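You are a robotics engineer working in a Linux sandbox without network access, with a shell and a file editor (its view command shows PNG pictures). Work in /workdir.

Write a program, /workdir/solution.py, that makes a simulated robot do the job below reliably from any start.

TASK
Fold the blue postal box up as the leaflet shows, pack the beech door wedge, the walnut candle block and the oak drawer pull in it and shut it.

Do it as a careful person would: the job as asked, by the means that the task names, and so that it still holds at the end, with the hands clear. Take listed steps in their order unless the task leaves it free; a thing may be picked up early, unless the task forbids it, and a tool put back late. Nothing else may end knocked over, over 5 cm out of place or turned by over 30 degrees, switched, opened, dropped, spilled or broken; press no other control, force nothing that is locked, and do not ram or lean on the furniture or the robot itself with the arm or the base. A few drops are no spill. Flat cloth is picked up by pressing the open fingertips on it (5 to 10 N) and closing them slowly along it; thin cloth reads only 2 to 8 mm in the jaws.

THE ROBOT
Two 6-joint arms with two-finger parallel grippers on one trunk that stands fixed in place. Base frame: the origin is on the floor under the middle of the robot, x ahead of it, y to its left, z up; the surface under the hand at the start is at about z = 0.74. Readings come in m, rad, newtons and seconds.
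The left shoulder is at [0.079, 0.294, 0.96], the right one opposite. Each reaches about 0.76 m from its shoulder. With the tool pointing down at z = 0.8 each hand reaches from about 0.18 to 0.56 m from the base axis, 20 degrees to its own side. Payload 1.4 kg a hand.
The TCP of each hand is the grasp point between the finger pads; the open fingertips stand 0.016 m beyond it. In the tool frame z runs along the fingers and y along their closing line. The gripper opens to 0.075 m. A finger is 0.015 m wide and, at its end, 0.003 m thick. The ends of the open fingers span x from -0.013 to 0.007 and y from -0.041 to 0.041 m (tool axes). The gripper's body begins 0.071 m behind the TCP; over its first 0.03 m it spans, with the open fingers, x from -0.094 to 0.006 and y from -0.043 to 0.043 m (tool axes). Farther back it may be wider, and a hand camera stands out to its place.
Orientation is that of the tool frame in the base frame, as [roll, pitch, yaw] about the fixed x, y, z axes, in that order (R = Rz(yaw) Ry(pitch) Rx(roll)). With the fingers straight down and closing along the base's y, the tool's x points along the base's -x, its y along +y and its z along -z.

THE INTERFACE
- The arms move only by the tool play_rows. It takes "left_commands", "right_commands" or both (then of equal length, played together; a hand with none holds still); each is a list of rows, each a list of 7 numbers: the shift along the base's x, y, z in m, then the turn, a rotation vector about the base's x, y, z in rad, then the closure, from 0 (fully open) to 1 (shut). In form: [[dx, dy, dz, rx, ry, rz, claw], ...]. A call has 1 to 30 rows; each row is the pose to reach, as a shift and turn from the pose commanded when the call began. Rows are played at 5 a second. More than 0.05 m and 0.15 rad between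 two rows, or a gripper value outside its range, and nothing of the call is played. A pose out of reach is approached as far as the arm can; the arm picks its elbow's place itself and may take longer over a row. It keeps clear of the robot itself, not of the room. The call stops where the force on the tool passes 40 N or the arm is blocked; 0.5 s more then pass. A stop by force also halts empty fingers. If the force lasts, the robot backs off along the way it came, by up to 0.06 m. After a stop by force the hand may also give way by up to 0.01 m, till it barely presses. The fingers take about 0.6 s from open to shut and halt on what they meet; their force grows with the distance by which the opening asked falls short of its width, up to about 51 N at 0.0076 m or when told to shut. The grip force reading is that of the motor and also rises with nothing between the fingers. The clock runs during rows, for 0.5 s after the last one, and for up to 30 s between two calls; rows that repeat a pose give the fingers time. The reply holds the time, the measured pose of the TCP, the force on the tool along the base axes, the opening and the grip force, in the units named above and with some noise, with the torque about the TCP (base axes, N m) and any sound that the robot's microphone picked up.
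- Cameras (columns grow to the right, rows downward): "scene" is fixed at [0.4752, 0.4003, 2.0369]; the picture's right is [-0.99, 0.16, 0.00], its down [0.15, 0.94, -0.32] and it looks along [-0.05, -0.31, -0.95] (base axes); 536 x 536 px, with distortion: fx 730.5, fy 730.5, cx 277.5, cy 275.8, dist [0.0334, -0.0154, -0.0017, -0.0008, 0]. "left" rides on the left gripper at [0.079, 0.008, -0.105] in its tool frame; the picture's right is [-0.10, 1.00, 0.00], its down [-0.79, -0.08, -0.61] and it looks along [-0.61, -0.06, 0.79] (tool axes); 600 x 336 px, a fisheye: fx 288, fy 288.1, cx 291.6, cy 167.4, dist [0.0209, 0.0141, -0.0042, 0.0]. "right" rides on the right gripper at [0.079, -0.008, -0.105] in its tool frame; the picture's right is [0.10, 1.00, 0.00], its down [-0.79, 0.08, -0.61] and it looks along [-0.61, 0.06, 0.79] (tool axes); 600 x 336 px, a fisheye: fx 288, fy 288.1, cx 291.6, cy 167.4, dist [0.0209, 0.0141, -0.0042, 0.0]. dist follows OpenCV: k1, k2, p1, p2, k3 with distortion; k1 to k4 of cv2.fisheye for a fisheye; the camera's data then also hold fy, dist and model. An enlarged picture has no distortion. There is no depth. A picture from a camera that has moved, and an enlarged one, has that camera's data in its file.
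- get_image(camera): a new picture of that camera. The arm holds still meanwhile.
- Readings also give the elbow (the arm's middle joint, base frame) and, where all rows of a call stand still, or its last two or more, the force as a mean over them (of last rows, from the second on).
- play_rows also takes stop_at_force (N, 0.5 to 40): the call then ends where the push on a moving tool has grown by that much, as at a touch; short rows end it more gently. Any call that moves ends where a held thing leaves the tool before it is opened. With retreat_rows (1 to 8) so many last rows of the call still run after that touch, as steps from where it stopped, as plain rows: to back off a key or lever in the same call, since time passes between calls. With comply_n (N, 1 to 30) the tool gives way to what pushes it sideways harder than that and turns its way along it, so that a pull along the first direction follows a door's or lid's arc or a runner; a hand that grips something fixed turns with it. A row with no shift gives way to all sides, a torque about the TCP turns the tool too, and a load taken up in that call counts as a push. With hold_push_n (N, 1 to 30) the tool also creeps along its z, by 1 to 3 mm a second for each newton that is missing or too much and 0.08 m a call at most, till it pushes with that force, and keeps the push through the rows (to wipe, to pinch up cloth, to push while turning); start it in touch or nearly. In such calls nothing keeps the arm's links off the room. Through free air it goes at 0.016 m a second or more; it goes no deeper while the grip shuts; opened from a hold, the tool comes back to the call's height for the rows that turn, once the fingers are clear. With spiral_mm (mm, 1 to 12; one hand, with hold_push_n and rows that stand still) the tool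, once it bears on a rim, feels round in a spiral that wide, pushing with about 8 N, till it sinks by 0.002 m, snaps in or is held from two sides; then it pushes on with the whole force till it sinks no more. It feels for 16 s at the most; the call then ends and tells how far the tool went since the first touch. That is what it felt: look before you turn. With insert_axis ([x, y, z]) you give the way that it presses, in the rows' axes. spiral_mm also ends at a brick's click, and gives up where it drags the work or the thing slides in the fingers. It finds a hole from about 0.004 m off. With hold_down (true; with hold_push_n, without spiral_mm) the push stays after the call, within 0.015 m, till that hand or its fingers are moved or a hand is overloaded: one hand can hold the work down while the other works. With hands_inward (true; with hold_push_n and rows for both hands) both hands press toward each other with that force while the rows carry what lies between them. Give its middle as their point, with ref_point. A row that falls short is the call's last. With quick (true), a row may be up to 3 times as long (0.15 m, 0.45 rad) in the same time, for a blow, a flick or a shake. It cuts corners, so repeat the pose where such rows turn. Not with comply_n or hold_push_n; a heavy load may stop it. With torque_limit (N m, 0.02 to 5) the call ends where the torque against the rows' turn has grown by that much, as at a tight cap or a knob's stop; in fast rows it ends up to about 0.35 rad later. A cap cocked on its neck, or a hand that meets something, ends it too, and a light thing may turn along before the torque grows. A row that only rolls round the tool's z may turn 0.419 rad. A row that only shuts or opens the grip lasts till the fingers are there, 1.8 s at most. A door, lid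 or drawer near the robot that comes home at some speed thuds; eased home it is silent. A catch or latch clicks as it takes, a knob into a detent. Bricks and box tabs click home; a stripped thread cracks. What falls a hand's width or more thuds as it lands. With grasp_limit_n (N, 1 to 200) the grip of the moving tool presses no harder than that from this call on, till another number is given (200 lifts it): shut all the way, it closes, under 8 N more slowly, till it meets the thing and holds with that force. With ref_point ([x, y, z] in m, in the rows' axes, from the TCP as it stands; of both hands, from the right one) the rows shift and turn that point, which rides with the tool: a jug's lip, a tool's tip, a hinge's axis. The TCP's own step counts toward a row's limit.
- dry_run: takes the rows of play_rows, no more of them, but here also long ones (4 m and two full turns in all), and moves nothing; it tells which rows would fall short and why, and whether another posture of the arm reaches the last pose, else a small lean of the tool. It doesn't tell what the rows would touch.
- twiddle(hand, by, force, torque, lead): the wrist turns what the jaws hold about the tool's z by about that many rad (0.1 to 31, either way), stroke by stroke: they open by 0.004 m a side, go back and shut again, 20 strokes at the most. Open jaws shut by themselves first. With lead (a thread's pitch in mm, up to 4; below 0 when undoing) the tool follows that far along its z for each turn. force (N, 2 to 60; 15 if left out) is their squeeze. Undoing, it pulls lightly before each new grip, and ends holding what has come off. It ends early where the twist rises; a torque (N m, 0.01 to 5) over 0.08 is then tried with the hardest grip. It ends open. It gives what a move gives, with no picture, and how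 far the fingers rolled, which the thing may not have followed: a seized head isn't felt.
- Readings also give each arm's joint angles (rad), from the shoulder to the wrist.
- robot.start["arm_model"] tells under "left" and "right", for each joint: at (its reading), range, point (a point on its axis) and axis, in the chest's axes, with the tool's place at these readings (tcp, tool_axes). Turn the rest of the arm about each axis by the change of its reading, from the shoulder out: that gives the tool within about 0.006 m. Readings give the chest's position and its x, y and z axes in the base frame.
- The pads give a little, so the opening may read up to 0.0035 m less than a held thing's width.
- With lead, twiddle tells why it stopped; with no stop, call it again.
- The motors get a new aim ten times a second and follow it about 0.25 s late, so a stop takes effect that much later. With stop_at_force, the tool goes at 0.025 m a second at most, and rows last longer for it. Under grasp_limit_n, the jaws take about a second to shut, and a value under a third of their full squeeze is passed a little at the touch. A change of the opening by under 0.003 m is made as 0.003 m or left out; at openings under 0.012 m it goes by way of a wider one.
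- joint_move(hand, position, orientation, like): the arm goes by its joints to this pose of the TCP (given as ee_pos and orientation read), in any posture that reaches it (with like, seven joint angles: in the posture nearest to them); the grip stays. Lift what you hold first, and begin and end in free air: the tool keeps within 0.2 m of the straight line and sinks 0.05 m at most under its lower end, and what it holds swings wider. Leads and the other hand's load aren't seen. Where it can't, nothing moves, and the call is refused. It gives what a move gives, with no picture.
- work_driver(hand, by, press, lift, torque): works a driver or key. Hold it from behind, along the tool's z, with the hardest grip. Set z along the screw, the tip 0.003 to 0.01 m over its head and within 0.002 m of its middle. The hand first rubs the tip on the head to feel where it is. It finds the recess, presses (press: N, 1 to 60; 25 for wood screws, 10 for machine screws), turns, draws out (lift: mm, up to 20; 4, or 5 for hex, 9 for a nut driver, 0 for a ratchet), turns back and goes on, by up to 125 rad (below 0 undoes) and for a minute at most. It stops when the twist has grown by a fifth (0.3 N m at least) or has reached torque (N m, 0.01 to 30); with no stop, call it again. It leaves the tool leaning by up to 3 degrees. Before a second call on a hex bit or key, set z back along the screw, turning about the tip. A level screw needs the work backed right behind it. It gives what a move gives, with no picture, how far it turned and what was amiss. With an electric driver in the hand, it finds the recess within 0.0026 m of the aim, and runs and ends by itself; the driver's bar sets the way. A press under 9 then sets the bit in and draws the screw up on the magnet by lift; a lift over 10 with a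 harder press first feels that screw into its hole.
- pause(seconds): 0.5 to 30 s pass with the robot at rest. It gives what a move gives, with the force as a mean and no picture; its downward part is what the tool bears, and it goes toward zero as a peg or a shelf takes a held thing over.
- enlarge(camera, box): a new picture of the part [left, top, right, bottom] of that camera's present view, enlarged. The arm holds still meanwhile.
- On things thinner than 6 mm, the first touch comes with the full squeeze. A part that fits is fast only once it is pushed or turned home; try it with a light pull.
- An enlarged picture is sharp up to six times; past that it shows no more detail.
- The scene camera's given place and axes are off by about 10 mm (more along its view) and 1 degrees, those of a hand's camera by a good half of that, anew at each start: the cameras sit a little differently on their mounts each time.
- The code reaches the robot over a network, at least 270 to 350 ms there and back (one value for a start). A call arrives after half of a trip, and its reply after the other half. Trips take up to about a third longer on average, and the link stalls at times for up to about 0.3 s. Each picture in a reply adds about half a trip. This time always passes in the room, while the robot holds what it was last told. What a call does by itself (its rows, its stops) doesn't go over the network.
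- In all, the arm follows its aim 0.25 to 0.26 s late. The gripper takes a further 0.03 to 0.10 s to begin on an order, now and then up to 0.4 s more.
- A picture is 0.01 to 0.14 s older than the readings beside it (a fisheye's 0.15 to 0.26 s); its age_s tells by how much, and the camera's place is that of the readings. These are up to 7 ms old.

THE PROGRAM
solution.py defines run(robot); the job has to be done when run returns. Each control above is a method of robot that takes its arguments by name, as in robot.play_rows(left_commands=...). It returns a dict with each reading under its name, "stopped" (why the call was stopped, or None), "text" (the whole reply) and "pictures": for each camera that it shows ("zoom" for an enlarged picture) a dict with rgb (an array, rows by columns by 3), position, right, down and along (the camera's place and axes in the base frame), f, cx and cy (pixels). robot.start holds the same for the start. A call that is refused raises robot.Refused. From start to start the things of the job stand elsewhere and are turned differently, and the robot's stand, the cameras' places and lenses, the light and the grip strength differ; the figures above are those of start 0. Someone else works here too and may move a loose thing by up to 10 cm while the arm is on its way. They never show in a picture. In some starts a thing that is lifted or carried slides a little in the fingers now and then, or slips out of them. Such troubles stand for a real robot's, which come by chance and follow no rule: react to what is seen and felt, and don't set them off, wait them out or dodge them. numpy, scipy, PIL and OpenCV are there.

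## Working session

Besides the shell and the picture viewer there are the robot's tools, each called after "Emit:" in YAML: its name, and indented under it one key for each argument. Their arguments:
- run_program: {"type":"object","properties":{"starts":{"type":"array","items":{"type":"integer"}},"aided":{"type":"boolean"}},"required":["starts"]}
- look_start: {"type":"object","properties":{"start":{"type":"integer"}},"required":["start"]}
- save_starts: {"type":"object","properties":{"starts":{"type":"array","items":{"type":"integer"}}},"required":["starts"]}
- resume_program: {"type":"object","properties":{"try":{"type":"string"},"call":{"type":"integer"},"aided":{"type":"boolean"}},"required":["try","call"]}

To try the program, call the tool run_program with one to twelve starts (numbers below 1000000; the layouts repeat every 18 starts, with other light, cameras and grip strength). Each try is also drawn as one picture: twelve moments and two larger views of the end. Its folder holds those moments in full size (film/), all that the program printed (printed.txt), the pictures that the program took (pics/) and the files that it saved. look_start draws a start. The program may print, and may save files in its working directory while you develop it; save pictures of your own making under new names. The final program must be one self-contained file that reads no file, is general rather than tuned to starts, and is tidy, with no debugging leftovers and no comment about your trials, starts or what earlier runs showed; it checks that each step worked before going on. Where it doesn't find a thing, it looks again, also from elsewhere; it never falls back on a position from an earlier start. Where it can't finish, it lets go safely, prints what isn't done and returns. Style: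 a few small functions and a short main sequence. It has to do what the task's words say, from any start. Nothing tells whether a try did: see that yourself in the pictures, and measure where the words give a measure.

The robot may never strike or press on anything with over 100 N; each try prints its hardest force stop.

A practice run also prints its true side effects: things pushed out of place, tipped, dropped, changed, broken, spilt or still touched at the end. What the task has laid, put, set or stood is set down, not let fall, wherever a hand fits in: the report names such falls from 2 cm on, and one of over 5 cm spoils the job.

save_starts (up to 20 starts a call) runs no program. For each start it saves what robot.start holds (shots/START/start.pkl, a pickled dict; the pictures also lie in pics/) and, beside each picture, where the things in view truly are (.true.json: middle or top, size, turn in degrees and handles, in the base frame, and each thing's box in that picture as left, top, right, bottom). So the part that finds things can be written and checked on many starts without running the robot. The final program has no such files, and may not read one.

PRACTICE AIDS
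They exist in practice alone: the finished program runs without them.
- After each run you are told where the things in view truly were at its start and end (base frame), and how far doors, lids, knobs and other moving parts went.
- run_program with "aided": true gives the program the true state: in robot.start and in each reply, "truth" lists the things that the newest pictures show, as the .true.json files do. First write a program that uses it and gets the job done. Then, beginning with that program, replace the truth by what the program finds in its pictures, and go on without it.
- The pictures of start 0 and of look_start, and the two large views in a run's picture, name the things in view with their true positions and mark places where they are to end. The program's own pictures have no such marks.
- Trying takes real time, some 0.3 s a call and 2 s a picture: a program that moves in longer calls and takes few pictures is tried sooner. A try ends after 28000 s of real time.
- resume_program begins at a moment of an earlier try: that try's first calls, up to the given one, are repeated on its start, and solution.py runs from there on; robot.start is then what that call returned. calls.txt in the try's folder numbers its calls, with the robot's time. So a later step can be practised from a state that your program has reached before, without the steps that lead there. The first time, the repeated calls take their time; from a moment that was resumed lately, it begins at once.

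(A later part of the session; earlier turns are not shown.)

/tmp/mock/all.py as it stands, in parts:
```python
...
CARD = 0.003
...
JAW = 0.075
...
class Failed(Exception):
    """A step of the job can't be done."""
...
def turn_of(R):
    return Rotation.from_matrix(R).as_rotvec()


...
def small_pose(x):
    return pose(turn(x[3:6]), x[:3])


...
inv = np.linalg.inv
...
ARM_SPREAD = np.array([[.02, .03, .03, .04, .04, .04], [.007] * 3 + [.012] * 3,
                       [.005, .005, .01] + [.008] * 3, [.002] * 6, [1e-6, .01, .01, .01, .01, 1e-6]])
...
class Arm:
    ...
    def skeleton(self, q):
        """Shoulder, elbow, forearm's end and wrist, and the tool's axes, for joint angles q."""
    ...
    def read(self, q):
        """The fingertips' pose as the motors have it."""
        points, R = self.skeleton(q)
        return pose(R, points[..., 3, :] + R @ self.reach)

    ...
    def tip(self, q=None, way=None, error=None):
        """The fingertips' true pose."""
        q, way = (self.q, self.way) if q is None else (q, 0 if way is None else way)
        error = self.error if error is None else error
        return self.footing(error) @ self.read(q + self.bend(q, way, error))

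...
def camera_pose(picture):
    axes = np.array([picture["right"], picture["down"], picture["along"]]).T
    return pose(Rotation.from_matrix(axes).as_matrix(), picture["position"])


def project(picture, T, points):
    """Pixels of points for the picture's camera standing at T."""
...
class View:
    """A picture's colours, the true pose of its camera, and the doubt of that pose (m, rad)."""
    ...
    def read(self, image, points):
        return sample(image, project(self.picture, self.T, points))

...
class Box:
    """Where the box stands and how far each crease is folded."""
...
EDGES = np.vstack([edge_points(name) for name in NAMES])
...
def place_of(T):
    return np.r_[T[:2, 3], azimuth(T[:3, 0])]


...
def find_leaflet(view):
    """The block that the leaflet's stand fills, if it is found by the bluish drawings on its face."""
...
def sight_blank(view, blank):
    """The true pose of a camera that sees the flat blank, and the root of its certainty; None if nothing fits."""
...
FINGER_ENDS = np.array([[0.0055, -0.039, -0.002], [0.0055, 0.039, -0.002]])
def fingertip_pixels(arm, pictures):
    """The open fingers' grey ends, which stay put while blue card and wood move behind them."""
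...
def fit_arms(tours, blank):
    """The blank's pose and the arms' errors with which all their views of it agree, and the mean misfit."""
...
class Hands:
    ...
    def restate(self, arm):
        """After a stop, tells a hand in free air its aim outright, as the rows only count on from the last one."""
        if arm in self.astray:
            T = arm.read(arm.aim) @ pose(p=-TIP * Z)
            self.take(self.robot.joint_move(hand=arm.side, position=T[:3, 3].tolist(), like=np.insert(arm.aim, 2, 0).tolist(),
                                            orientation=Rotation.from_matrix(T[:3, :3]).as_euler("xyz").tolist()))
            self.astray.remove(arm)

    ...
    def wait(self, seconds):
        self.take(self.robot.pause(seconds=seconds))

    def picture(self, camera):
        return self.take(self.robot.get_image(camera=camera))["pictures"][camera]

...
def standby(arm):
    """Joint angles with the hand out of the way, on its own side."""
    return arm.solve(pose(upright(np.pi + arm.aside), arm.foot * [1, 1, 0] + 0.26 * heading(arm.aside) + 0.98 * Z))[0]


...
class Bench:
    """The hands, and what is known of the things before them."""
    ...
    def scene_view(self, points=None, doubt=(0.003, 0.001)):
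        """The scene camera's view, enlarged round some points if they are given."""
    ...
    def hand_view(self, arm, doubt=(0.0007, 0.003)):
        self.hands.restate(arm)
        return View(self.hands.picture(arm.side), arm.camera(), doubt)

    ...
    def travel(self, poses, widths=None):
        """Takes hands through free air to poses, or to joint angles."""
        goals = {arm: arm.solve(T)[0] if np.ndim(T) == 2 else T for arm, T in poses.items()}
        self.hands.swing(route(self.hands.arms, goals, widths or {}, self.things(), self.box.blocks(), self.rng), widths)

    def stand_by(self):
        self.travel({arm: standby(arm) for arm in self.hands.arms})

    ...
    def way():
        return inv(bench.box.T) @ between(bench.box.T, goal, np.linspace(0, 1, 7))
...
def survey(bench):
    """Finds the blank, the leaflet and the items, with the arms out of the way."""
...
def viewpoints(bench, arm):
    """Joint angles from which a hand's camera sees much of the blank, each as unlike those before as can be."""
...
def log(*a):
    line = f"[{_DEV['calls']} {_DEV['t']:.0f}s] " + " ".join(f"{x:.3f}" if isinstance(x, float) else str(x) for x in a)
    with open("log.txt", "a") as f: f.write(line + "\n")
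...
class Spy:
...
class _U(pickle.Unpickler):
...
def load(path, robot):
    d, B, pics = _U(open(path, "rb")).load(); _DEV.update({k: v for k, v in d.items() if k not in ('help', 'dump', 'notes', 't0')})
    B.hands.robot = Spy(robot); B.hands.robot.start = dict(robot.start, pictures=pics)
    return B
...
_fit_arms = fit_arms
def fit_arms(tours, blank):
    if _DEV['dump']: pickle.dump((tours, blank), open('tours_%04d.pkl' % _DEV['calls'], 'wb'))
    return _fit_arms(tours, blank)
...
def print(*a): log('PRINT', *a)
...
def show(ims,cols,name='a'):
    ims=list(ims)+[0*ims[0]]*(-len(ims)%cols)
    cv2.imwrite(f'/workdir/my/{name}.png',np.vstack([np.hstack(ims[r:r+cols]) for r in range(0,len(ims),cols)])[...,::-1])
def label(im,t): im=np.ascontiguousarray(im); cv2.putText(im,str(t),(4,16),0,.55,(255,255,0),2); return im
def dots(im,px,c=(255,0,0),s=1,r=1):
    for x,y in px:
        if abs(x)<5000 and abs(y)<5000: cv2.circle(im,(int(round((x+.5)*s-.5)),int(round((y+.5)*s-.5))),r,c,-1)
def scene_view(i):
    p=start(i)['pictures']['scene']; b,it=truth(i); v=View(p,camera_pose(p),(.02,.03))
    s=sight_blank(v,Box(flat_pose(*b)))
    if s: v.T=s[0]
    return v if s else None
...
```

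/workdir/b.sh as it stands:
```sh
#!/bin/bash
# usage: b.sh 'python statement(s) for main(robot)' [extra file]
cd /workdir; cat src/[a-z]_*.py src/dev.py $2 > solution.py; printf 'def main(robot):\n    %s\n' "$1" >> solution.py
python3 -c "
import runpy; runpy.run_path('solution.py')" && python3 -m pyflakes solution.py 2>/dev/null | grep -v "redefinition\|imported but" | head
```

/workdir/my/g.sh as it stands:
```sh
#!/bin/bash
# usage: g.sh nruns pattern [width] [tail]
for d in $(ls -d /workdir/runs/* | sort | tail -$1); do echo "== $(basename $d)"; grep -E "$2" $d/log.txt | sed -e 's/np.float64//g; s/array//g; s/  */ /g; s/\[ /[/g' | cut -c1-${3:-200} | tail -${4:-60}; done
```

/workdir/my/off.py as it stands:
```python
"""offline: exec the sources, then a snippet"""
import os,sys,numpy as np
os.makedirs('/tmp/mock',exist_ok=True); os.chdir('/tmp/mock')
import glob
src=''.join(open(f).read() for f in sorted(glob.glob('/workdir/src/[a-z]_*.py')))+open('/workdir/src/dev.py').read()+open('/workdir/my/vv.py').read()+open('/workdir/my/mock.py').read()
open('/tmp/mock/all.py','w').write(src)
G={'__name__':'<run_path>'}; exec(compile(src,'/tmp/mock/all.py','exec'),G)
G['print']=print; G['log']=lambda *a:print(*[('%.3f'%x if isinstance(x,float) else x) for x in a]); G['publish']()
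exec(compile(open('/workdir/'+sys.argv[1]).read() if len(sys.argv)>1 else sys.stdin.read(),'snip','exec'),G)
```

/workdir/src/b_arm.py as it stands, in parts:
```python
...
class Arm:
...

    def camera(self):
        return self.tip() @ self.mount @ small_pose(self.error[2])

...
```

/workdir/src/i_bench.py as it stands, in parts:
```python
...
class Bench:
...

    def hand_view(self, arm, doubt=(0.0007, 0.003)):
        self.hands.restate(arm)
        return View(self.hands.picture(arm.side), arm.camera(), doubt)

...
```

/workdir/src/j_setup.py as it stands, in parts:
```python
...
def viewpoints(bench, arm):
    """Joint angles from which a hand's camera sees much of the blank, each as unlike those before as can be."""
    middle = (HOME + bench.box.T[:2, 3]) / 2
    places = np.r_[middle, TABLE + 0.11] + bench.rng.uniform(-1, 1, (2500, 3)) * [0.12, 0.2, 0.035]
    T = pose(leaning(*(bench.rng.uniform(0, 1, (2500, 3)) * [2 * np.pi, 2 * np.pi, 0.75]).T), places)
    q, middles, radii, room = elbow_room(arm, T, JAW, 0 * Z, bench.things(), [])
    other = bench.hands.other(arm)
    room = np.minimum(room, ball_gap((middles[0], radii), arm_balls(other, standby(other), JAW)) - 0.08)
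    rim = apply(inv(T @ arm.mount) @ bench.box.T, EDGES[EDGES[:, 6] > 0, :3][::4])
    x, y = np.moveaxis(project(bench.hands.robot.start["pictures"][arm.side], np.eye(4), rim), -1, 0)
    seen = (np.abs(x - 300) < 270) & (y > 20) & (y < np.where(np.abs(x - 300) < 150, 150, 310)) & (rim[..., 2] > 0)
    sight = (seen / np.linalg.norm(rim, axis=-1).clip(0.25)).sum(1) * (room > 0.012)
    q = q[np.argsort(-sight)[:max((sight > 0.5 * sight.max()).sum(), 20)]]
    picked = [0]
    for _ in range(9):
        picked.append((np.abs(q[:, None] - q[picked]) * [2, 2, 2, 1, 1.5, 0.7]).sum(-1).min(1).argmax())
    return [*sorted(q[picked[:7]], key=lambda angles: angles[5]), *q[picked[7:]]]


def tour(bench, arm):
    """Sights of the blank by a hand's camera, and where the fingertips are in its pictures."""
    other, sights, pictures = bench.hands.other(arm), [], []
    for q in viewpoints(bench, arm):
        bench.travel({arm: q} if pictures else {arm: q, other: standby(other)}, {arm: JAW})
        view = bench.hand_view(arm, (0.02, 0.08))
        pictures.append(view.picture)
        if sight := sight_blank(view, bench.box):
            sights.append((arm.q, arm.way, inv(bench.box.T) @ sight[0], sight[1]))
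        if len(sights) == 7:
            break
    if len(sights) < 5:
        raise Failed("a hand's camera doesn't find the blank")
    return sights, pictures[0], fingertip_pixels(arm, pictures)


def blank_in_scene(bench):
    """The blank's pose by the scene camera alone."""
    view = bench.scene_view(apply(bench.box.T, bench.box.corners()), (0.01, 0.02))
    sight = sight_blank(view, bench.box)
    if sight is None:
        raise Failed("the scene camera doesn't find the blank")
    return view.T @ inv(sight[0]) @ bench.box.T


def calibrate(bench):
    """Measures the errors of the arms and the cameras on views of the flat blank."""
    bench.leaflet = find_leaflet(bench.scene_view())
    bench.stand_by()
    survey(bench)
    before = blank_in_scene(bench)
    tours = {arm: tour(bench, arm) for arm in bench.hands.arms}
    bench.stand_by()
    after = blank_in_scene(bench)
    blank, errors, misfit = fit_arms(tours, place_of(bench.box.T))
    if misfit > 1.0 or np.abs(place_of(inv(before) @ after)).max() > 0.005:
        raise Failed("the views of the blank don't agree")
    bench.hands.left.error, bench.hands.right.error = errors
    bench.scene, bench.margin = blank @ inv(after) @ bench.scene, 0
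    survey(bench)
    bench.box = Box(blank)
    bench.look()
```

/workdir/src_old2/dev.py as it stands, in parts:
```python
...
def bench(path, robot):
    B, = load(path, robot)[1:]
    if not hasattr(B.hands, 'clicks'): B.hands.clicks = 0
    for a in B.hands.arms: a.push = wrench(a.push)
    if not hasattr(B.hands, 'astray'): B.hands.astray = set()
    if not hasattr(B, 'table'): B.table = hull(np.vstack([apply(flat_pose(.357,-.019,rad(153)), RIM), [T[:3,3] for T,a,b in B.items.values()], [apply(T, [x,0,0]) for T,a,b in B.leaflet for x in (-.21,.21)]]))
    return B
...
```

View /workdir/my/a.png

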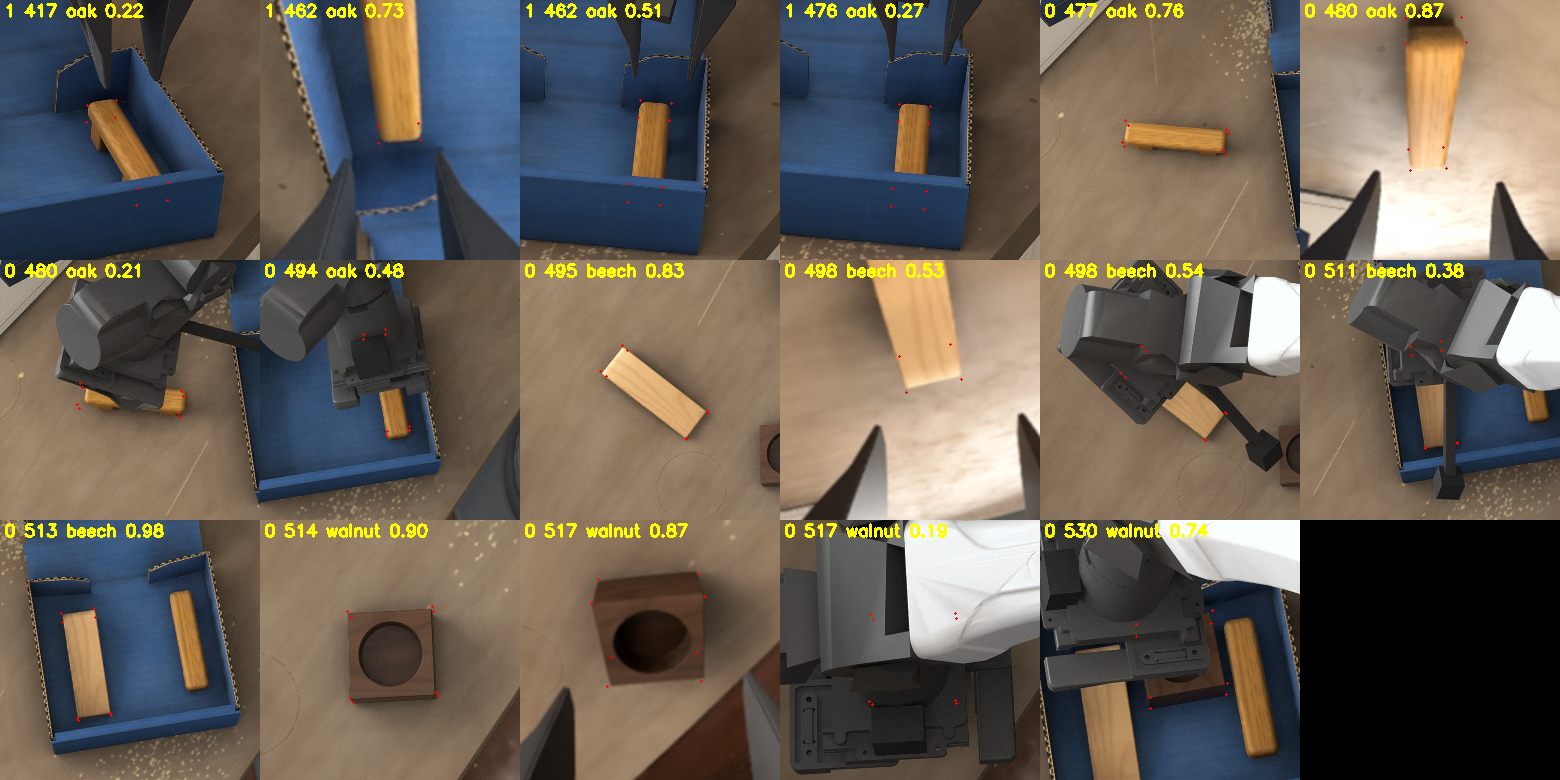

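```bash
cd /workdir; cat > my/probe.py <<'E'
def probe(robot):
    B = Bench(Spy(robot)); B.leaflet = find_leaflet(B.scene_view()); B.stand_by(); survey(B); out = []
    for arm in (B.hands.left, B.hands.left, B.hands.right):
        other = B.hands.other(arm); vs = viewpoints(B, arm)
        for q in sorted(vs, key=lambda q: q[5]):
            B.travel({arm: q, other: standby(other)}, {arm: JAW}); q0 = arm.q.copy()
            v1 = B.hand_view(arm, (0.02, 0.08)); B.hands.wait(1); q1 = arm.q.copy(); v2 = B.hand_view(arm, (0.02, 0.08))
            s1, s2 = sight_blank(v1, B.box), sight_blank(v2, B.box)
            d = lambda A, C: '%.1f/%.0f' % (np.linalg.norm(A[:3, 3] - C[:3, 3]) * 1e3, np.linalg.norm(turn_of(A[:3, :3].T @ C[:3, :3])) * 1e3)
            log('P', arm.side, np.round(q0, 2), 'dq', np.round((q1 - q0) * 1e3), 'pic-read', d(camera_pose(v1.picture), arm.read(q0) @ arm.mount), 'pic2-read', d(camera_pose(v2.picture), arm.read(q1) @ arm.mount), 's1-s2', d(s1[0], s2[0]) if s1 and s2 else None, 'age', v1.picture.get('age_s'))
            out.append((arm.side, q0, q1, arm.way.copy(), v1.picture, v2.picture, s1, s2))
    B.hands.robot = None
    pickle.dump((B, out), open('probe.pkl', 'wb'))
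E
./b.sh 'probe(robot)' my/probe.py
```

```text
(no output)
```

Emit:
run_program:
  starts: [4]
  aided: true

```text
start 4: the program ran to its end; ended at 211 s after 126 calls; force stops 0; side effects: none; picture: runs/058_start4/film.png
truly, at the start (base frame, m): blue postal box middle [0.365, 0.217, 0.741], turned -168.0 degrees; beech door wedge middle [0.561, 0.518, 0.754], turned -9.0 degrees; blue postal box inside top [0.365, 0.215, 0.743], turned -168.0 degrees; walnut candle block middle [0.432, 0.48, 0.754], turned -143.0 degrees; oak drawer pull middle [0.32, 0.482, 0.754], turned -32.0 degrees; blue postal box right back ear middle [0.278, 0.088, 0.741], turned to 0.0 degrees (shut 90.0, open 0.0); blue postal box right lid wing middle [0.311, -0.013, 0.741], turned to 0.0 degrees (shut 90.0, open 0.0); blue postal box lid middle [0.41, 0.012, 0.741], turned to 0.0 degrees (shut 90.0, open 0.0); blue postal box back wall middle [0.388, 0.112, 0.741], turned to -0.0 degrees (shut 90.0, open 0.0); blue postal box right side middle [0.255, 0.193, 0.741], turned to -0.0 degrees (shut 90.0, open 0.0); blue postal box lid flap middle [0.43, -0.083, 0.741], turned to 0.0 degrees (shut 90.0, open 0.0); blue postal box inner wall middle [0.33, 0.377, 0.741], turned to -0.0 degrees (shut 90.0, open 0.0); blue postal box left lid wing middle [0.51, 0.031, 0.741], turned to 0.0 degrees (shut 90.0, open 0.0); blue postal box left back ear middle [0.497, 0.136, 0.741], turned to 0.0 degrees (shut 90.0, open 0.0); blue postal box right front ear middle [0.233, 0.298, 0.741], turned to -0.0 degrees (shut 90.0, open 0.0); blue postal box wall top middle [0.336, 0.35, 0.741], turned to -0.0 degrees (shut 90.0, open 0.0)
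truly, at the end (base frame, m): blue postal box middle [0.365, 0.217, 0.741], turned -168.0 degrees; beech door wedge middle [0.561, 0.518, 0.754], turned -9.0 degrees; blue postal box inside top [0.365, 0.215, 0.743], turned -168.0 degrees; walnut candle block middle [0.432, 0.48, 0.754], turned -143.0 degrees; oak drawer pull middle [0.32, 0.482, 0.754], turned -32.0 degrees; blue postal box right back ear middle [0.278, 0.088, 0.741], turned to 0.0 degrees (shut 90.0, open 0.0); blue postal box right side middle [0.255, 0.193, 0.741], turned to -0.0 degrees (shut 90.0, open 0.0); blue postal box back wall middle [0.388, 0.112, 0.741], turned to -0.0 degrees (shut 90.0, open 0.0); blue postal box right lid wing middle [0.311, -0.013, 0.741], turned to 0.0 degrees (shut 90.0, open 0.0); blue postal box lid middle [0.41, 0.012, 0.741], turned to 0.0 degrees (shut 90.0, open 0.0); blue postal box right front ear middle [0.233, 0.298, 0.741], turned to -0.0 degrees (shut 90.0, open 0.0); blue postal box front wall middle [0.342, 0.321, 0.741], turned to -0.0 degrees (shut 90.0, open 0.0); blue postal box left back ear middle [0.497, 0.136, 0.741], turned to 0.0 degrees (shut 90.0, open 0.0); blue postal box wall top middle [0.336, 0.35, 0.741], turned to -0.0 degrees (shut 90.0, open 0.0); blue postal box left side middle [0.475, 0.241, 0.741], turned to 0.0 degrees (shut 90.0, open 0.0); blue postal box inner wall middle [0.33, 0.377, 0.741], turned to -0.0 degrees (shut 90.0, open 0.0)
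truly, parts that move: blue postal box right back ear turns from 90 (shut) to 0 (open) degrees: 0 at the start, 0 to 0 on the way, 0 at the end; blue postal box right lid wing turns from 90 (shut) to 0 (open) degrees: 0 at the start, 0 to 0 on the way, 0 at the end; blue postal box lid turns from 90 (shut) to 0 (open) degrees: 0 at the start, 0 to 0 on the way, 0 at the end; blue postal box back wall turns from 90 (shut) to 0 (open) degrees: -0 at the start, -0 to -0 on the way, -0 at the end; blue postal box right side turns from 90 (shut) to 0 (open) degrees: -0 at the start, -0 to -0 on the way, -0 at the end; blue postal box lid flap turns from 90 (shut) to 0 (open) degrees: 0 at the start, 0 to 0 on the way, 0 at the end; blue postal box inner wall turns from 90 (shut) to 0 (open) degrees: -0 at the start, -0 to -0 on the way, -0 at the end; blue postal box left lid wing turns from 90 (shut) to 0 (open) degrees: 0 at the start, 0 to 0 on the way, 0 at the end
```

```bash
cd /workdir; my/g.sh 1 '\] P |Trace|Error' 170 | cut -d' ' -f4-
```

```text
left [0.68 0.5 2.03 0.34 2.04 -1.84] dq [0. 0. 0. -2. 0. -1.] pic-read 1.8/2 pic2-read 1.6/2 s1-s2 0.5/1 age 0.188
left [1.17 0.88 1.09 1.34 1.83 -1.44] dq [2. 0. 0. 2. 0. 2.] pic-read 1.3/3 pic2-read 1.4/2 s1-s2 0.3/0 age 0.203
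left [0.1 0.64 1.66 1.19 0.91 -1.31] dq [-2. 0. 2. 0. -2. 0.] pic-read 1.0/3 pic2-read 1.6/4 s1-s2 0.7/2 age 0.172
left [0.34 0.95 0.96 1.25 1.57 -0.66] dq [0. 0. 0. 0. 2. 2.] pic-read 0.9/3 pic2-read 0.9/2 s1-s2 0.5/1 age 0.183
left [0.38 0.56 1.79 1.14 1.87 -0.35] dq [0. -2. 2. -1. 0. 2.] pic-read 0.8/2 pic2-read 1.1/1 s1-s2 0.4/2 age 0.203
left [-0.36 0.67 1.93 1.13 1.14 0.5 ] dq [0. 0. 0. 0. -3. 3.] pic-read 0.2/4 pic2-read 0.6/1 s1-s2 0.3/2 age 0.192
left [0.49 0.33 2.05 0.82 1.34 0.79] dq [0. -2. 0. 0. 0. 1.] pic-read 0.3/2 pic2-read 0.4/2 s1-s2 0.1/1 age 0.196
left [0.58 0.81 1.33 1.2 2.24 1.14] dq [0. 2. -2. 2. 2. 2.] pic-read 0.2/3 pic2-read 0.5/2 s1-s2 0.9/3 age 0.194
left [0.02 1. 1.05 1.34 1.14 1.43] dq [-1. -1. 0. 0. -2. 1.] pic-read 0.4/1 pic2-read 0.6/1 s1-s2 0.6/3 age 0.184
left [1.18 0.43 1.74 0.79 2.29 1.85] dq [2. 0. 0. 0. 7. 5.] pic-read 0.8/5 pic2-read 0.8/3 s1-s2 0.2/3 age 0.199
left [0.68 0.58 1.54 1.03 1.11 -1.82] dq [0. 0. -2. 1. -1. -3.] pic-read 1.5/2 pic2-read 0.9/2 s1-s2 0.5/2 age 0.204
left [0.15 0.2 2.09 0.48 1.02 -1.61] dq [-2. -2. 0. -2. -1. 2.] pic-read 1.1/2 pic2-read 1.0/2 s1-s2 0.3/1 age 0.200
left [1. 0.92 1.26 1.21 2.26 -1.39] dq [2. 3. 0. 3. 5. 1.] pic-read 2.1/6 pic2-read 1.6/2 s1-s2 None age 0.177
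left [0.85 0.29 2.1 1.03 2.13 -0.98] dq [0. 0. 2. -2. 0. 0.] pic-read 1.6/2 pic2-read 1.5/2 s1-s2 0.2/1 age 0.175
left [0.24 0.77 1.35 1.26 1.9 -0.56] dq [0. 2. -1. 1. -2. 2.] pic-read 1.0/2 pic2-read 0.9/1 s1-s2 0.2/1 age 0.201
left [-0.22 0.84 1.17 1.23 0.88 -0.24] dq [0. 1. 0. 0. -3. 1.] pic-read 0.4/2 pic2-read 0.5/2 s1-s2 0.8/5 age 0.192
left [0.58 0.52 1.73 1.14 1.6 0.81] dq [2. 0. 0. 0. 2. 4.] pic-read 0.5/3 pic2-read 0.2/2 s1-s2 0.2/1 age 0.193
left [1. 0.27 2.03 0.25 1.79 1.08] dq [0. -2. 1. -2. 2. 2.] pic-read 0.4/2 pic2-read 0.7/3 s1-s2 16.5/28 age 0.174
left [-0.24 0.5 2. 0.53 0.97 1.68] dq [0. 1. 1. 0. -1. 0.] pic-read 1.2/2 pic2-read 0.9/2 s1-s2 0.8/2 age 0.188
left [0.78 0.95 0.82 1.32 1.77 1.88] dq [0. 3. -2. 0. 2. 0.] pic-read 1.4/4 pic2-read 0.7/2 s1-s2 0.2/1 age 0.202
right [0.68 0.56 1.6 0.85 1.47 -1.81] dq [0. 0. 0. 0. 0. -2.] pic-read 2.5/3 pic2-read 2.6/3 s1-s2 0.5/2 age 0.227
right [1.05 0.98 0.99 0.84 2.02 -1.7 ] dq [0. 0. -2. 0. 2. 0.] pic-read 2.4/2 pic2-read 2.3/1 s1-s2 0.4/2 age 0.220
right [1.26 0.38 1.98 0.1 1.64 -1.6 ] dq [0. 0. 2. -2. -1. 0.] pic-read 1.6/3 pic2-read 1.8/3 s1-s2 0.4/1 age 0.226
right [0.4 0.98 0.81 1.37 0.86 -1.26] dq [0. 7. -10. 10. -2. 0.] pic-read 2.3/8 pic2-read 1.9/2 s1-s2 0.9/6 age 0.230
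right [0.24 0.59 1.68 0.56 0.9 0.15] dq [0. 0. 0. -1. 2. 4.] pic-read 1.2/4 pic2-read 1.2/1 s1-s2 0.4/2 age 0.242
right [0.88 0.75 1.34 1.08 1.56 0.63] dq [0. 1. -4. 3. 2. 0.] pic-read 0.8/3 pic2-read 0.4/1 s1-s2 0.2/2 age 0.239
right [0.78 0.21 2.1 0.22 1.91 0.89] dq [0. 0. 2. 0. 0. 0.] pic-read 0.9/1 pic2-read 0.3/2 s1-s2 0.9/1 age 0.227
right [1.22 0.96 0.84 1.32 2.08 0.99] dq [0. 0. -2. 2. 0. 2.] pic-read 0.8/1 pic2-read 0.4/2 s1-s2 0.3/1 age 0.239
right [0.56 1.06 0.98 0.99 1.03 1.43] dq [-2. 0. 0. 0. -2. 4.] pic-read 0.2/4 pic2-read 1.2/2 s1-s2 0.5/2 age 0.210
right [1.2 0.51 1.66 0.64 2.07 1.68] dq [2. 0. 0. 0. 2. 2.] pic-read 1.0/3 pic2-read 0.6/2 s1-s2 0.3/1 age 0.217
```

```bash
cd /workdir; cat > my/an_cal.py <<'E'
B,out=_U(open('/workdir/runs/058_start4/probe.pkl','rb')).load()
tours={}
for arm in B.hands.arms:
    rows=[o for o in out if o[0]==arm.side]
    tours[arm]=([(o[2],o[3],inv(B.box.T)@o[7][0],o[7][1]) for o in rows if o[7]],rows[0][4],fingertip_pixels(arm,[o[4] for o in rows]))
T,errs,mis=_fit_arms(tours,place_of(B.box.T)); ims=[]
print(np.round(errs[0]/ARM_SPREAD,1).tolist())
for n,o in enumerate(out):
    arm=B.hands.left if o[0]=='left' else B.hands.right; e=errs[int(o[0]!='left')]
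    for s,pic in ((o[6],o[4]),(o[7],o[5])):
        if not s: continue
        seen=inv(B.box.T)@s[0]; C=inv(T)@arm.tip(o[2],o[3],e)@arm.mount@small_pose(e[2]); off=inv(seen)@C
        if np.linalg.norm(off[:3,3])>.004:
            sd=np.sqrt(np.diag(inv(s[1].T@s[1])))
            print(n,np.round(o[2],2),'base off',np.round(T[:3,:3]@(C[:3,3]-seen[:3,3])*1e3,1),np.round(T[:3,:3]@seen[:3,:3]@turn_of(off[:3,:3])*1e3).astype(int),'sd %.1f %.1f'%(sd[:3].max()*1e3,sd[3:].max()*1e3))
            im=pic['rgb'].copy(); P=EDGES[EDGES[:,6]>0,:3]+CARD*Z
            dots(im,project(pic,C,P),(255,0,0)); dots(im,project(pic,seen,P),(0,255,0)); ims.append(label(im,n))
show(ims[:4],2)
E
python3 my/off.py my/an_cal.py | cut -c1-200
```

```text
fit 177.361 251 [ 0.345  0.227 -2.905] 18.305 [ 82 111 112 113 114 116 165 166 167 169 170 177]
[[-0.7, -0.2, 0.2, 3.3, 0.6, -0.5], [1.3, -0.5, -1.3, 1.0, -1.4, 0.4], [-1.0, 0.1, 0.3, -0.1, 0.5, -0.4], [-0.6, -0.4, 0.1, 0.6, 0.5, 0.7], [-0.0, 0.5, 0.3, 1.6, 0.9, -0.0]]
3 [ 0.34  0.95  0.96  1.25  1.57 -0.65] base off [ 3.7 -1.9  0.4] [-1  0  1] sd 0.8 3.0
7 [0.58 0.82 1.33 1.2  2.24 1.14] base off [ 2.8 -2.  -2.5] [ 8  1 10] sd 3.3 10.5
8 [0.02 1.   1.05 1.34 1.14 1.43] base off [ 19.5 -42.  -10.9] [ 29  39 -20] sd 2.1 5.7
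8 [0.02 1.   1.05 1.34 1.14 1.43] base off [ 19.6 -42.3 -11.4] [ 30  41 -22] sd 2.1 5.8
9 [1.19 0.43 1.74 0.79 2.3  1.85] base off [ 2.7 -5.  -3. ] [  9 -11   8] sd 2.1 5.5
9 [1.19 0.43 1.74 0.79 2.3  1.85] base off [ 2.8 -5.  -3.2] [10 -8  8] sd 2.1 5.4
10 [ 0.68  0.58  1.53  1.03  1.11 -1.82] base off [ 6.5 -5.7  0.3] [ 15  17 -26] sd 2.8 10.1
10 [ 0.68  0.58  1.53  1.03  1.11 -1.82] base off [ 6.1 -5.7  0.4] [ 17  16 -25] sd 2.7 9.8
15 [-0.22  0.85  1.17  1.23  0.88 -0.24] base off [5.4 1.2 2.6] [-7 21 -2] sd 3.0 10.3
15 [-0.22  0.85  1.17  1.23  0.88 -0.24] base off [6.2 1.5 2.7] [-8 26 -3] sd 3.1 10.5
17 [1.   0.26 2.03 0.25 1.8  1.08] base off [ 33.7 -68.1 -34.5] [ 88 -42 138] sd 3.8 8.9
17 [1.   0.26 2.03 0.25 1.8  1.08] base off [ 17.7 -70.6 -37.9] [ 97 -69 144] sd 6.1 16.3
19 [0.78 0.95 0.82 1.32 1.77 1.88] base off [ 3.7 -3.8  1.1] [3 5 0] sd 0.8 2.6
19 [0.78 0.95 0.82 1.32 1.77 1.88] base off [ 3.7 -3.6  1. ] [4 6 0] sd 0.8 2.7
```

View /workdir/my/a.png

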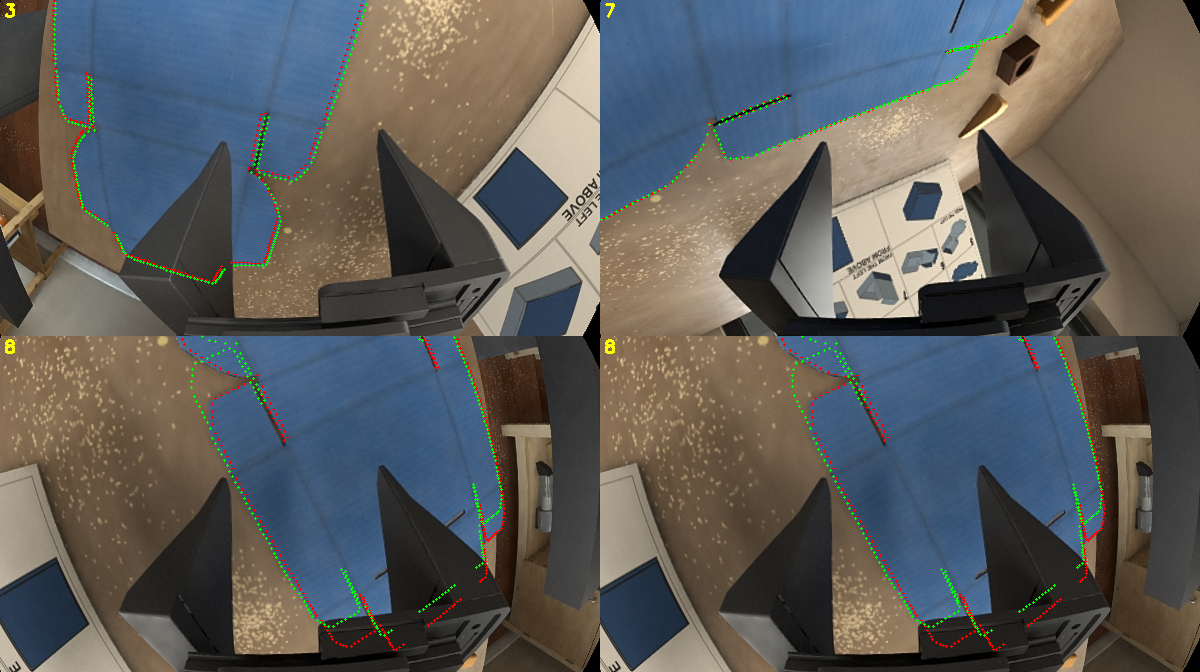

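```bash
cd /workdir; python3 - <<'E'
p='src/j_setup.py'; s=open(p).read()
s=s.replace('''    return [*sorted(q[picked[:7]], key=lambda angles: angles[5]), *q[picked[7:]]]''','''    return sorted(q[picked], key=lambda angles: angles[5])''')
a=s.index('def tour(bench, arm):'); b=s.index('def blank_in_scene')
s=s[:a]+'''def tour(bench, arm):
    """Pictures of the blank by a hand's camera, each with the joints' angles and the ways they came."""
    other, shots = bench.hands.other(arm), []
    for q in viewpoints(bench, arm):
        bench.travel({arm: q} if shots else {arm: q, other: standby(other)}, {arm: JAW})
        shots.append((bench.hands.picture(arm.side), arm.q, arm.way))
    return shots


def sightings(arm, shots, blank):
    """Where an arm's camera stood for each shot that shows the blank, and where the fingertips are in its pictures."""
    sights = []
    for picture, q, way in shots:
        if sight := sight_blank(View(picture, arm.camera(q, way), (0.02, 0.08)), blank):
            sights.append((q, way, inv(blank.T) @ sight[0], sight[1]))
    if len(sights) < 6:
        raise Failed("a hand's camera doesn't find the blank")
    return sights, shots[0][0], fingertip_pixels(arm, [shot[0] for shot in shots])


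'''+s[b:]
a=s.index('    blank, errors, misfit = fit_arms('); b=s.index('    bench.scene, bench.margin = ')
s=s[:a]+'''    blank = bench.box.T
    for _ in range(3):
        blank, errors, misfit = fit_arms({arm: sightings(arm, tours[arm], Box(blank)) for arm in tours}, place_of(blank))
        bench.hands.left.error, bench.hands.right.error = errors
    if misfit > 0.8 or np.abs(place_of(inv(before) @ after)).max() > 0.005:
        raise Failed("the views of the blank don't agree")
'''+s[b:]
open(p,'w').write(s)
p='src/b_arm.py'; s=open(p).read()
s=s.replace('''    def camera(self):
        return self.tip() @''','''    def camera(self, q=None, way=None):
        return self.tip(q, way) @''')
open(p,'w').write(s)
p='src/i_bench.py'; s=open(p).read()
s=s.replace('''    def hand_view(self, arm, doubt=(0.0007, 0.003)):
        self.hands.restate(arm)
        return View(self.hands.picture(arm.side), arm.camera(), doubt)''','''    def hand_view(self, arm):
        self.hands.restate(arm)
        return View(self.hands.picture(arm.side), arm.camera(), (0.0007, 0.003))''')
open(p,'w').write(s)
E
cat > my/an_cal.py <<'E'
import time
B,out=_U(open('/workdir/runs/058_start4/probe.pkl','rb')).load()
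lg=log; log=lambda *a: lg(*a) if a[0]=='fit' else None
for sel in (slice(0,10),slice(10,20),slice(0,20)):
  tours={B.hands.left:[(o[4],o[1],o[3]) for o in out[sel]],B.hands.right:[(o[4],o[1],o[3]) for o in out[20:]]}
  for a in tours: a.error=np.zeros((5,6))
  blank=B.box.T; t=time.time()
  for _ in range(3):
    S={arm:sightings(arm,tours[arm],Box(blank)) for arm in tours}
    blank,errors,misfit=_fit_arms(S,place_of(blank)); B.hands.left.error,B.hands.right.error=errors
  print('t %.0f'%(time.time()-t),np.round(errors[0]/ARM_SPREAD,1).tolist())
  for arm,(sights,_,_) in S.items():
    print(arm.side,' '.join('%.1f'%(np.linalg.norm((inv(seen)@inv(blank)@arm.camera(q,way))[:3,3])*1e3) for q,way,seen,root in sights))
E
python3 my/off.py my/an_cal.py | cut -c1-220
```

```text
fit 106.577 191 [ 0.346  0.227 -2.906] 18.597 [ 94  97 111 112 113 114 116]
fit 62.964 191 [ 0.345  0.227 -2.904] 4.311 [94 97]
fit 63.023 191 [ 0.345  0.228 -2.904] 4.321 [94 97]
t 5 [[-0.8, -0.5, -0.0, 3.5, 0.6, -0.6], [1.2, -0.6, -1.7, 0.9, -1.5, 0.5], [-1.1, 0.1, 0.3, -0.2, 0.5, -0.4], [-0.8, -0.5, -0.9, -0.0, 1.1, 1.1], [0.0, 0.8, 0.4, 1.6, 1.0, 0.0]]
left 0.3 0.9 1.6 2.3 1.3 2.8 0.7 3.7 2.6 1.2
right 1.3 1.0 3.1 1.5 2.0 0.6 1.2 0.5 3.3 1.3
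fit 92.854 185 [ 0.345  0.227 -2.904] 15.994 [102 103 104 111 113]
fit 67.089 191 [ 0.344  0.228 -2.902] 8.185 [117]
fit 67.174 191 [ 0.344  0.228 -2.902] 8.189 [117]
t 5 [[-0.8, -0.5, 0.4, 3.1, 0.7, -0.5], [1.2, -0.6, -1.1, 1.0, -1.1, 0.4], [-1.0, 0.2, 0.3, 0.0, 0.5, -0.5], [-0.8, -1.2, -0.4, 0.7, 1.2, 1.0], [0.0, 1.0, 0.1, 1.3, 0.6, 0.0]]
left 3.7 0.9 0.8 2.9 2.1 2.1 0.9 0.8 0.8 6.0
right 1.3 1.0 3.1 1.5 2.0 0.6 1.1 0.5 3.3 1.3
fit 172.852 245 [ 0.345  0.227 -2.905] 18.983 [ 82 111 112 113 114 115 116 162 163 164 171]
fit 102.821 251 [ 0.344  0.228 -2.903] 6.242 [177]
fit 102.919 251 [ 0.344  0.228 -2.903] 6.234 [177]
t 6 [[-0.8, -0.6, 0.2, 3.4, 0.6, -0.6], [1.2, -0.6, -1.5, 1.0, -1.4, 0.5], [-1.1, 0.1, 0.3, -0.1, 0.6, -0.5], [-0.9, -0.7, -0.1, 0.6, 1.0, 1.3], [-0.0, 1.1, -0.1, 1.5, 0.8, 0.0]]
left 0.3 1.5 1.9 3.6 0.8 2.3 0.5 3.0 3.8 1.5 3.5 1.3 0.9 2.9 2.1 1.4 0.9 0.9 1.1 5.0
right 1.3 1.0 3.1 1.5 2.0 0.6 1.1 0.5 3.3 1.3
```

```bash
cd /workdir; cat > my/an_cal.py <<'E'
import time
B,out=_U(open('/workdir/runs/058_start4/probe.pkl','rb')).load()
lg=log; log=lambda *a: None
tours={B.hands.left:[(o[5],o[2],o[3]) for o in out[:20]],B.hands.right:[(o[5],o[2],o[3]) for o in out[20:]]}
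blank=B.box.T
for _ in range(3):
    S={arm:sightings(arm,tours[arm],Box(blank)) for arm in tours}
    blank,errors,misfit=_fit_arms(S,place_of(blank)); B.hands.left.error,B.hands.right.error=errors
for arm in S:
  sights,pic,px=S[arm]; q,way,seen,root=(np.array(c) for c in zip(*sights)); links0=arm.links.copy(); reach0=arm.reach.copy()
  def f(x,mode,ret=False):
    e=x[:30].reshape(5,6)*ARM_SPREAD; z=x[30:]; qq=q.copy(); arm.links=links0.copy(); arm.reach=reach0.copy()
    if 'gain' in mode: qq=qq+z[:6]*.02*(q-q.mean(0))
    if 'quad' in mode: qq=qq+z[6:12]*.02*(q-q.mean(0))**2
    if 'link' in mode: arm.links=links0+z[12:16]*.003; arm.reach=reach0+z[16:19]*.003
    if 'sag' in mode:
        P=arm.skeleton(q)[0]; rr=np.linalg.norm(P[...,:2]-arm.foot[:2],axis=-1)
        qq[:,1]+=z[19]*.05*(rr[:,3]-.35); qq[:,2]+=z[20]*.05*(rr[:,3]-rr[:,1]-.2)
    mount=arm.mount@small_pose(e[2]); off=inv(seen)@inv(blank)@arm.tip(qq,way,e)@mount
    if ret: return np.linalg.norm(off[:,:3,3],axis=1)*1e3
    return np.r_[x,(root@np.c_[off[:,:3,3],turn_of(off[:,:3,:3])][...,None]).ravel(),(project(pic,mount,FINGER_ENDS)-px).ravel()/.4]
  for mode in ('','gain','gain quad','link','sag'):
    r=least_squares(f,np.r_[(arm.error/ARM_SPREAD).ravel(),np.zeros(21)],args=(mode,),loss='soft_l1',f_scale=2.5)
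    print(arm.side,mode,'cost %.1f'%r.cost,np.round(r.x[30:][np.abs(r.x[30:])>.01],1),' '.join('%.1f'%v for v in f(r.x,mode,True)))
  arm.links,arm.reach=links0,reach0
E
python3 my/off.py my/an_cal.py | cut -c1-240
```

```text
left  cost 100.2 [] 0.4 1.4 1.6 3.6 1.4 2.2 0.8 2.7 3.0 1.1 3.5 1.4 1.6 3.4 2.2 2.0 0.6 0.9 1.0 4.5
left gain cost 68.9 [-0.1 -0.4 -1.4 -1.5 -0.4  0. ] 0.3 0.6 1.0 2.6 1.3 1.3 0.6 3.9 1.2 0.9 3.2 0.6 1.2 2.0 2.1 0.8 0.7 0.9 0.2 3.4
left gain quad cost 61.9 [-0.1 -0.5 -1.3 -1.7 -0.4  0.  -0.1 -0.3  0.5 -0.5 -0.2 -0. ] 0.4 0.3 1.4 2.2 1.1 1.4 0.6 3.8 1.1 1.1 3.5 0.5 1.2 2.3 1.9 1.0 0.5 1.2 0.1 2.9
left link cost 52.1 [ 0.8 -1.6 -2.2 -0.6  0.2  0.2 -0.5] 0.3 0.7 1.5 1.2 0.5 0.9 1.1 4.0 0.9 0.5 3.9 0.6 0.9 0.8 1.6 1.2 0.6 0.3 1.0 1.1
left sag cost 97.5 [1.  0.1] 0.6 1.4 1.6 3.5 1.4 2.1 0.9 2.8 3.0 1.1 3.5 1.3 1.6 3.5 2.1 2.1 0.7 0.9 1.2 4.3
right  cost 20.0 [] 1.4 1.1 2.6 1.3 1.5 0.6 1.4 0.5 3.5 1.1
right gain cost 18.6 [ 0.1 -0.3 -0.1 -0.3 -0. ] 1.4 1.2 2.5 1.3 1.2 0.6 1.4 0.5 3.2 0.9
right gain quad cost 17.5 [-0.   0.1 -0.2 -0.1 -0.2 -0.  -0.1 -0.4  0.3 -0.1 -0.1 -0.1] 1.2 1.2 2.3 1.3 1.4 0.4 1.1 0.6 2.8 0.9
right link cost 17.0 [-0.2 -0.5 -0.1 -0.4  0.  -0.2 -0.6] 0.9 1.5 2.3 1.4 1.3 0.7 1.1 0.4 2.8 1.1
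right sag cost 19.1 [0.5 0.7] 1.4 0.9 2.4 1.3 1.4 0.7 1.2 0.3 3.5 1.1
```

```bash
cd /workdir; cat > my/an_cal.py <<'E'
log=lambda *a: None
for fn in sorted(glob.glob('/workdir/runs/056_*/tours_*.pkl')):
 S,b=_U(open(fn,'rb')).load(); blank,errors,misfit=_fit_arms(S,b); line=fn.split('/')[3][4:]
 for arm,e0 in zip(S,errors):
  sights,pic,px=S[arm]; q,way,seen,root=(np.array(c) for c in zip(*sights)); links0=arm.links.copy()
  def f(x,mode):
    e=x[:30].reshape(5,6)*ARM_SPREAD; z=x[30:]; arm.links=links0+z*.003*mode
    mount=arm.mount@small_pose(e[2]); off=inv(seen)@inv(blank)@arm.tip(q,way,e)@mount
    return np.r_[x,(root@np.c_[off[:,:3,3],turn_of(off[:,:3,:3])][...,None]).ravel(),(project(pic,mount,FINGER_ENDS)-px).ravel()/.4]
  r=[least_squares(f,np.r_[(e0/ARM_SPREAD).ravel(),np.zeros(4)],args=(m,),loss='cauchy',f_scale=2.5) for m in (0,1)]
  line+=' | j4 %+.0f cost %.0f>%.0f %s'%(e0[0,3]*1e3,r[0].cost,r[1].cost,np.round(r[1].x[30:]*3,1))
 print(line)
E
python3 my/off.py my/an_cal.py | cut -c1-240
```

```text
start0 | j4 +10 cost 11>10 [ 0.5 -0.4  0.6 -1.5] | j4 +72 cost 19>18 [ 0.6 -1.9 -0.5 -1.6]
start1 | j4 -46 cost 52>51 [ 0.7  0.  -1.  -1.9] | j4 +5 cost 12>12 [-0.2  0.8  0.2 -1.1]
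start12 | j4 +10 cost 13>12 [-0.5  1.   0.2 -1.5] | j4 +13 cost 76>75 [-0.   1.2  1.6  0.4]
start2 | j4 -25 cost 18>18 [ 0.7 -0.9  1.2 -1.1] | j4 +19 cost 16>15 [-0.6 -0.6 -0.7 -3.2]
start3 | j4 +2 cost 11>11 [-0.3  0.2 -0.3 -0.1] | j4 +25 cost 13>11 [-0.4 -1.6 -1.2 -2.2]
start4 | j4 +130 cost 127>122 [ 1.2 -6.2  0.4  1.5] | j4 -11 cost 18>17 [-0.6 -1.3  1.1 -2.8]
start4 | j4 +95 cost 121>115 [ 0.7 -6.5 -2.4 -0.9] | j4 +2 cost 19>16 [-0.1 -2.5  1.5 -3.2]
start7 | j4 -7 cost 12>11 [ 0.6  0.3  0.7 -1.2] | j4 +12 cost 14>13 [-0.7 -0.6  0.9 -1.1]
start9 | j4 -14 cost 14>14 [ 1.3 -0.6 -0.1 -1.9] | j4 +36 cost 14>13 [ 0.9 -0.1 -1.2 -2.4]
```

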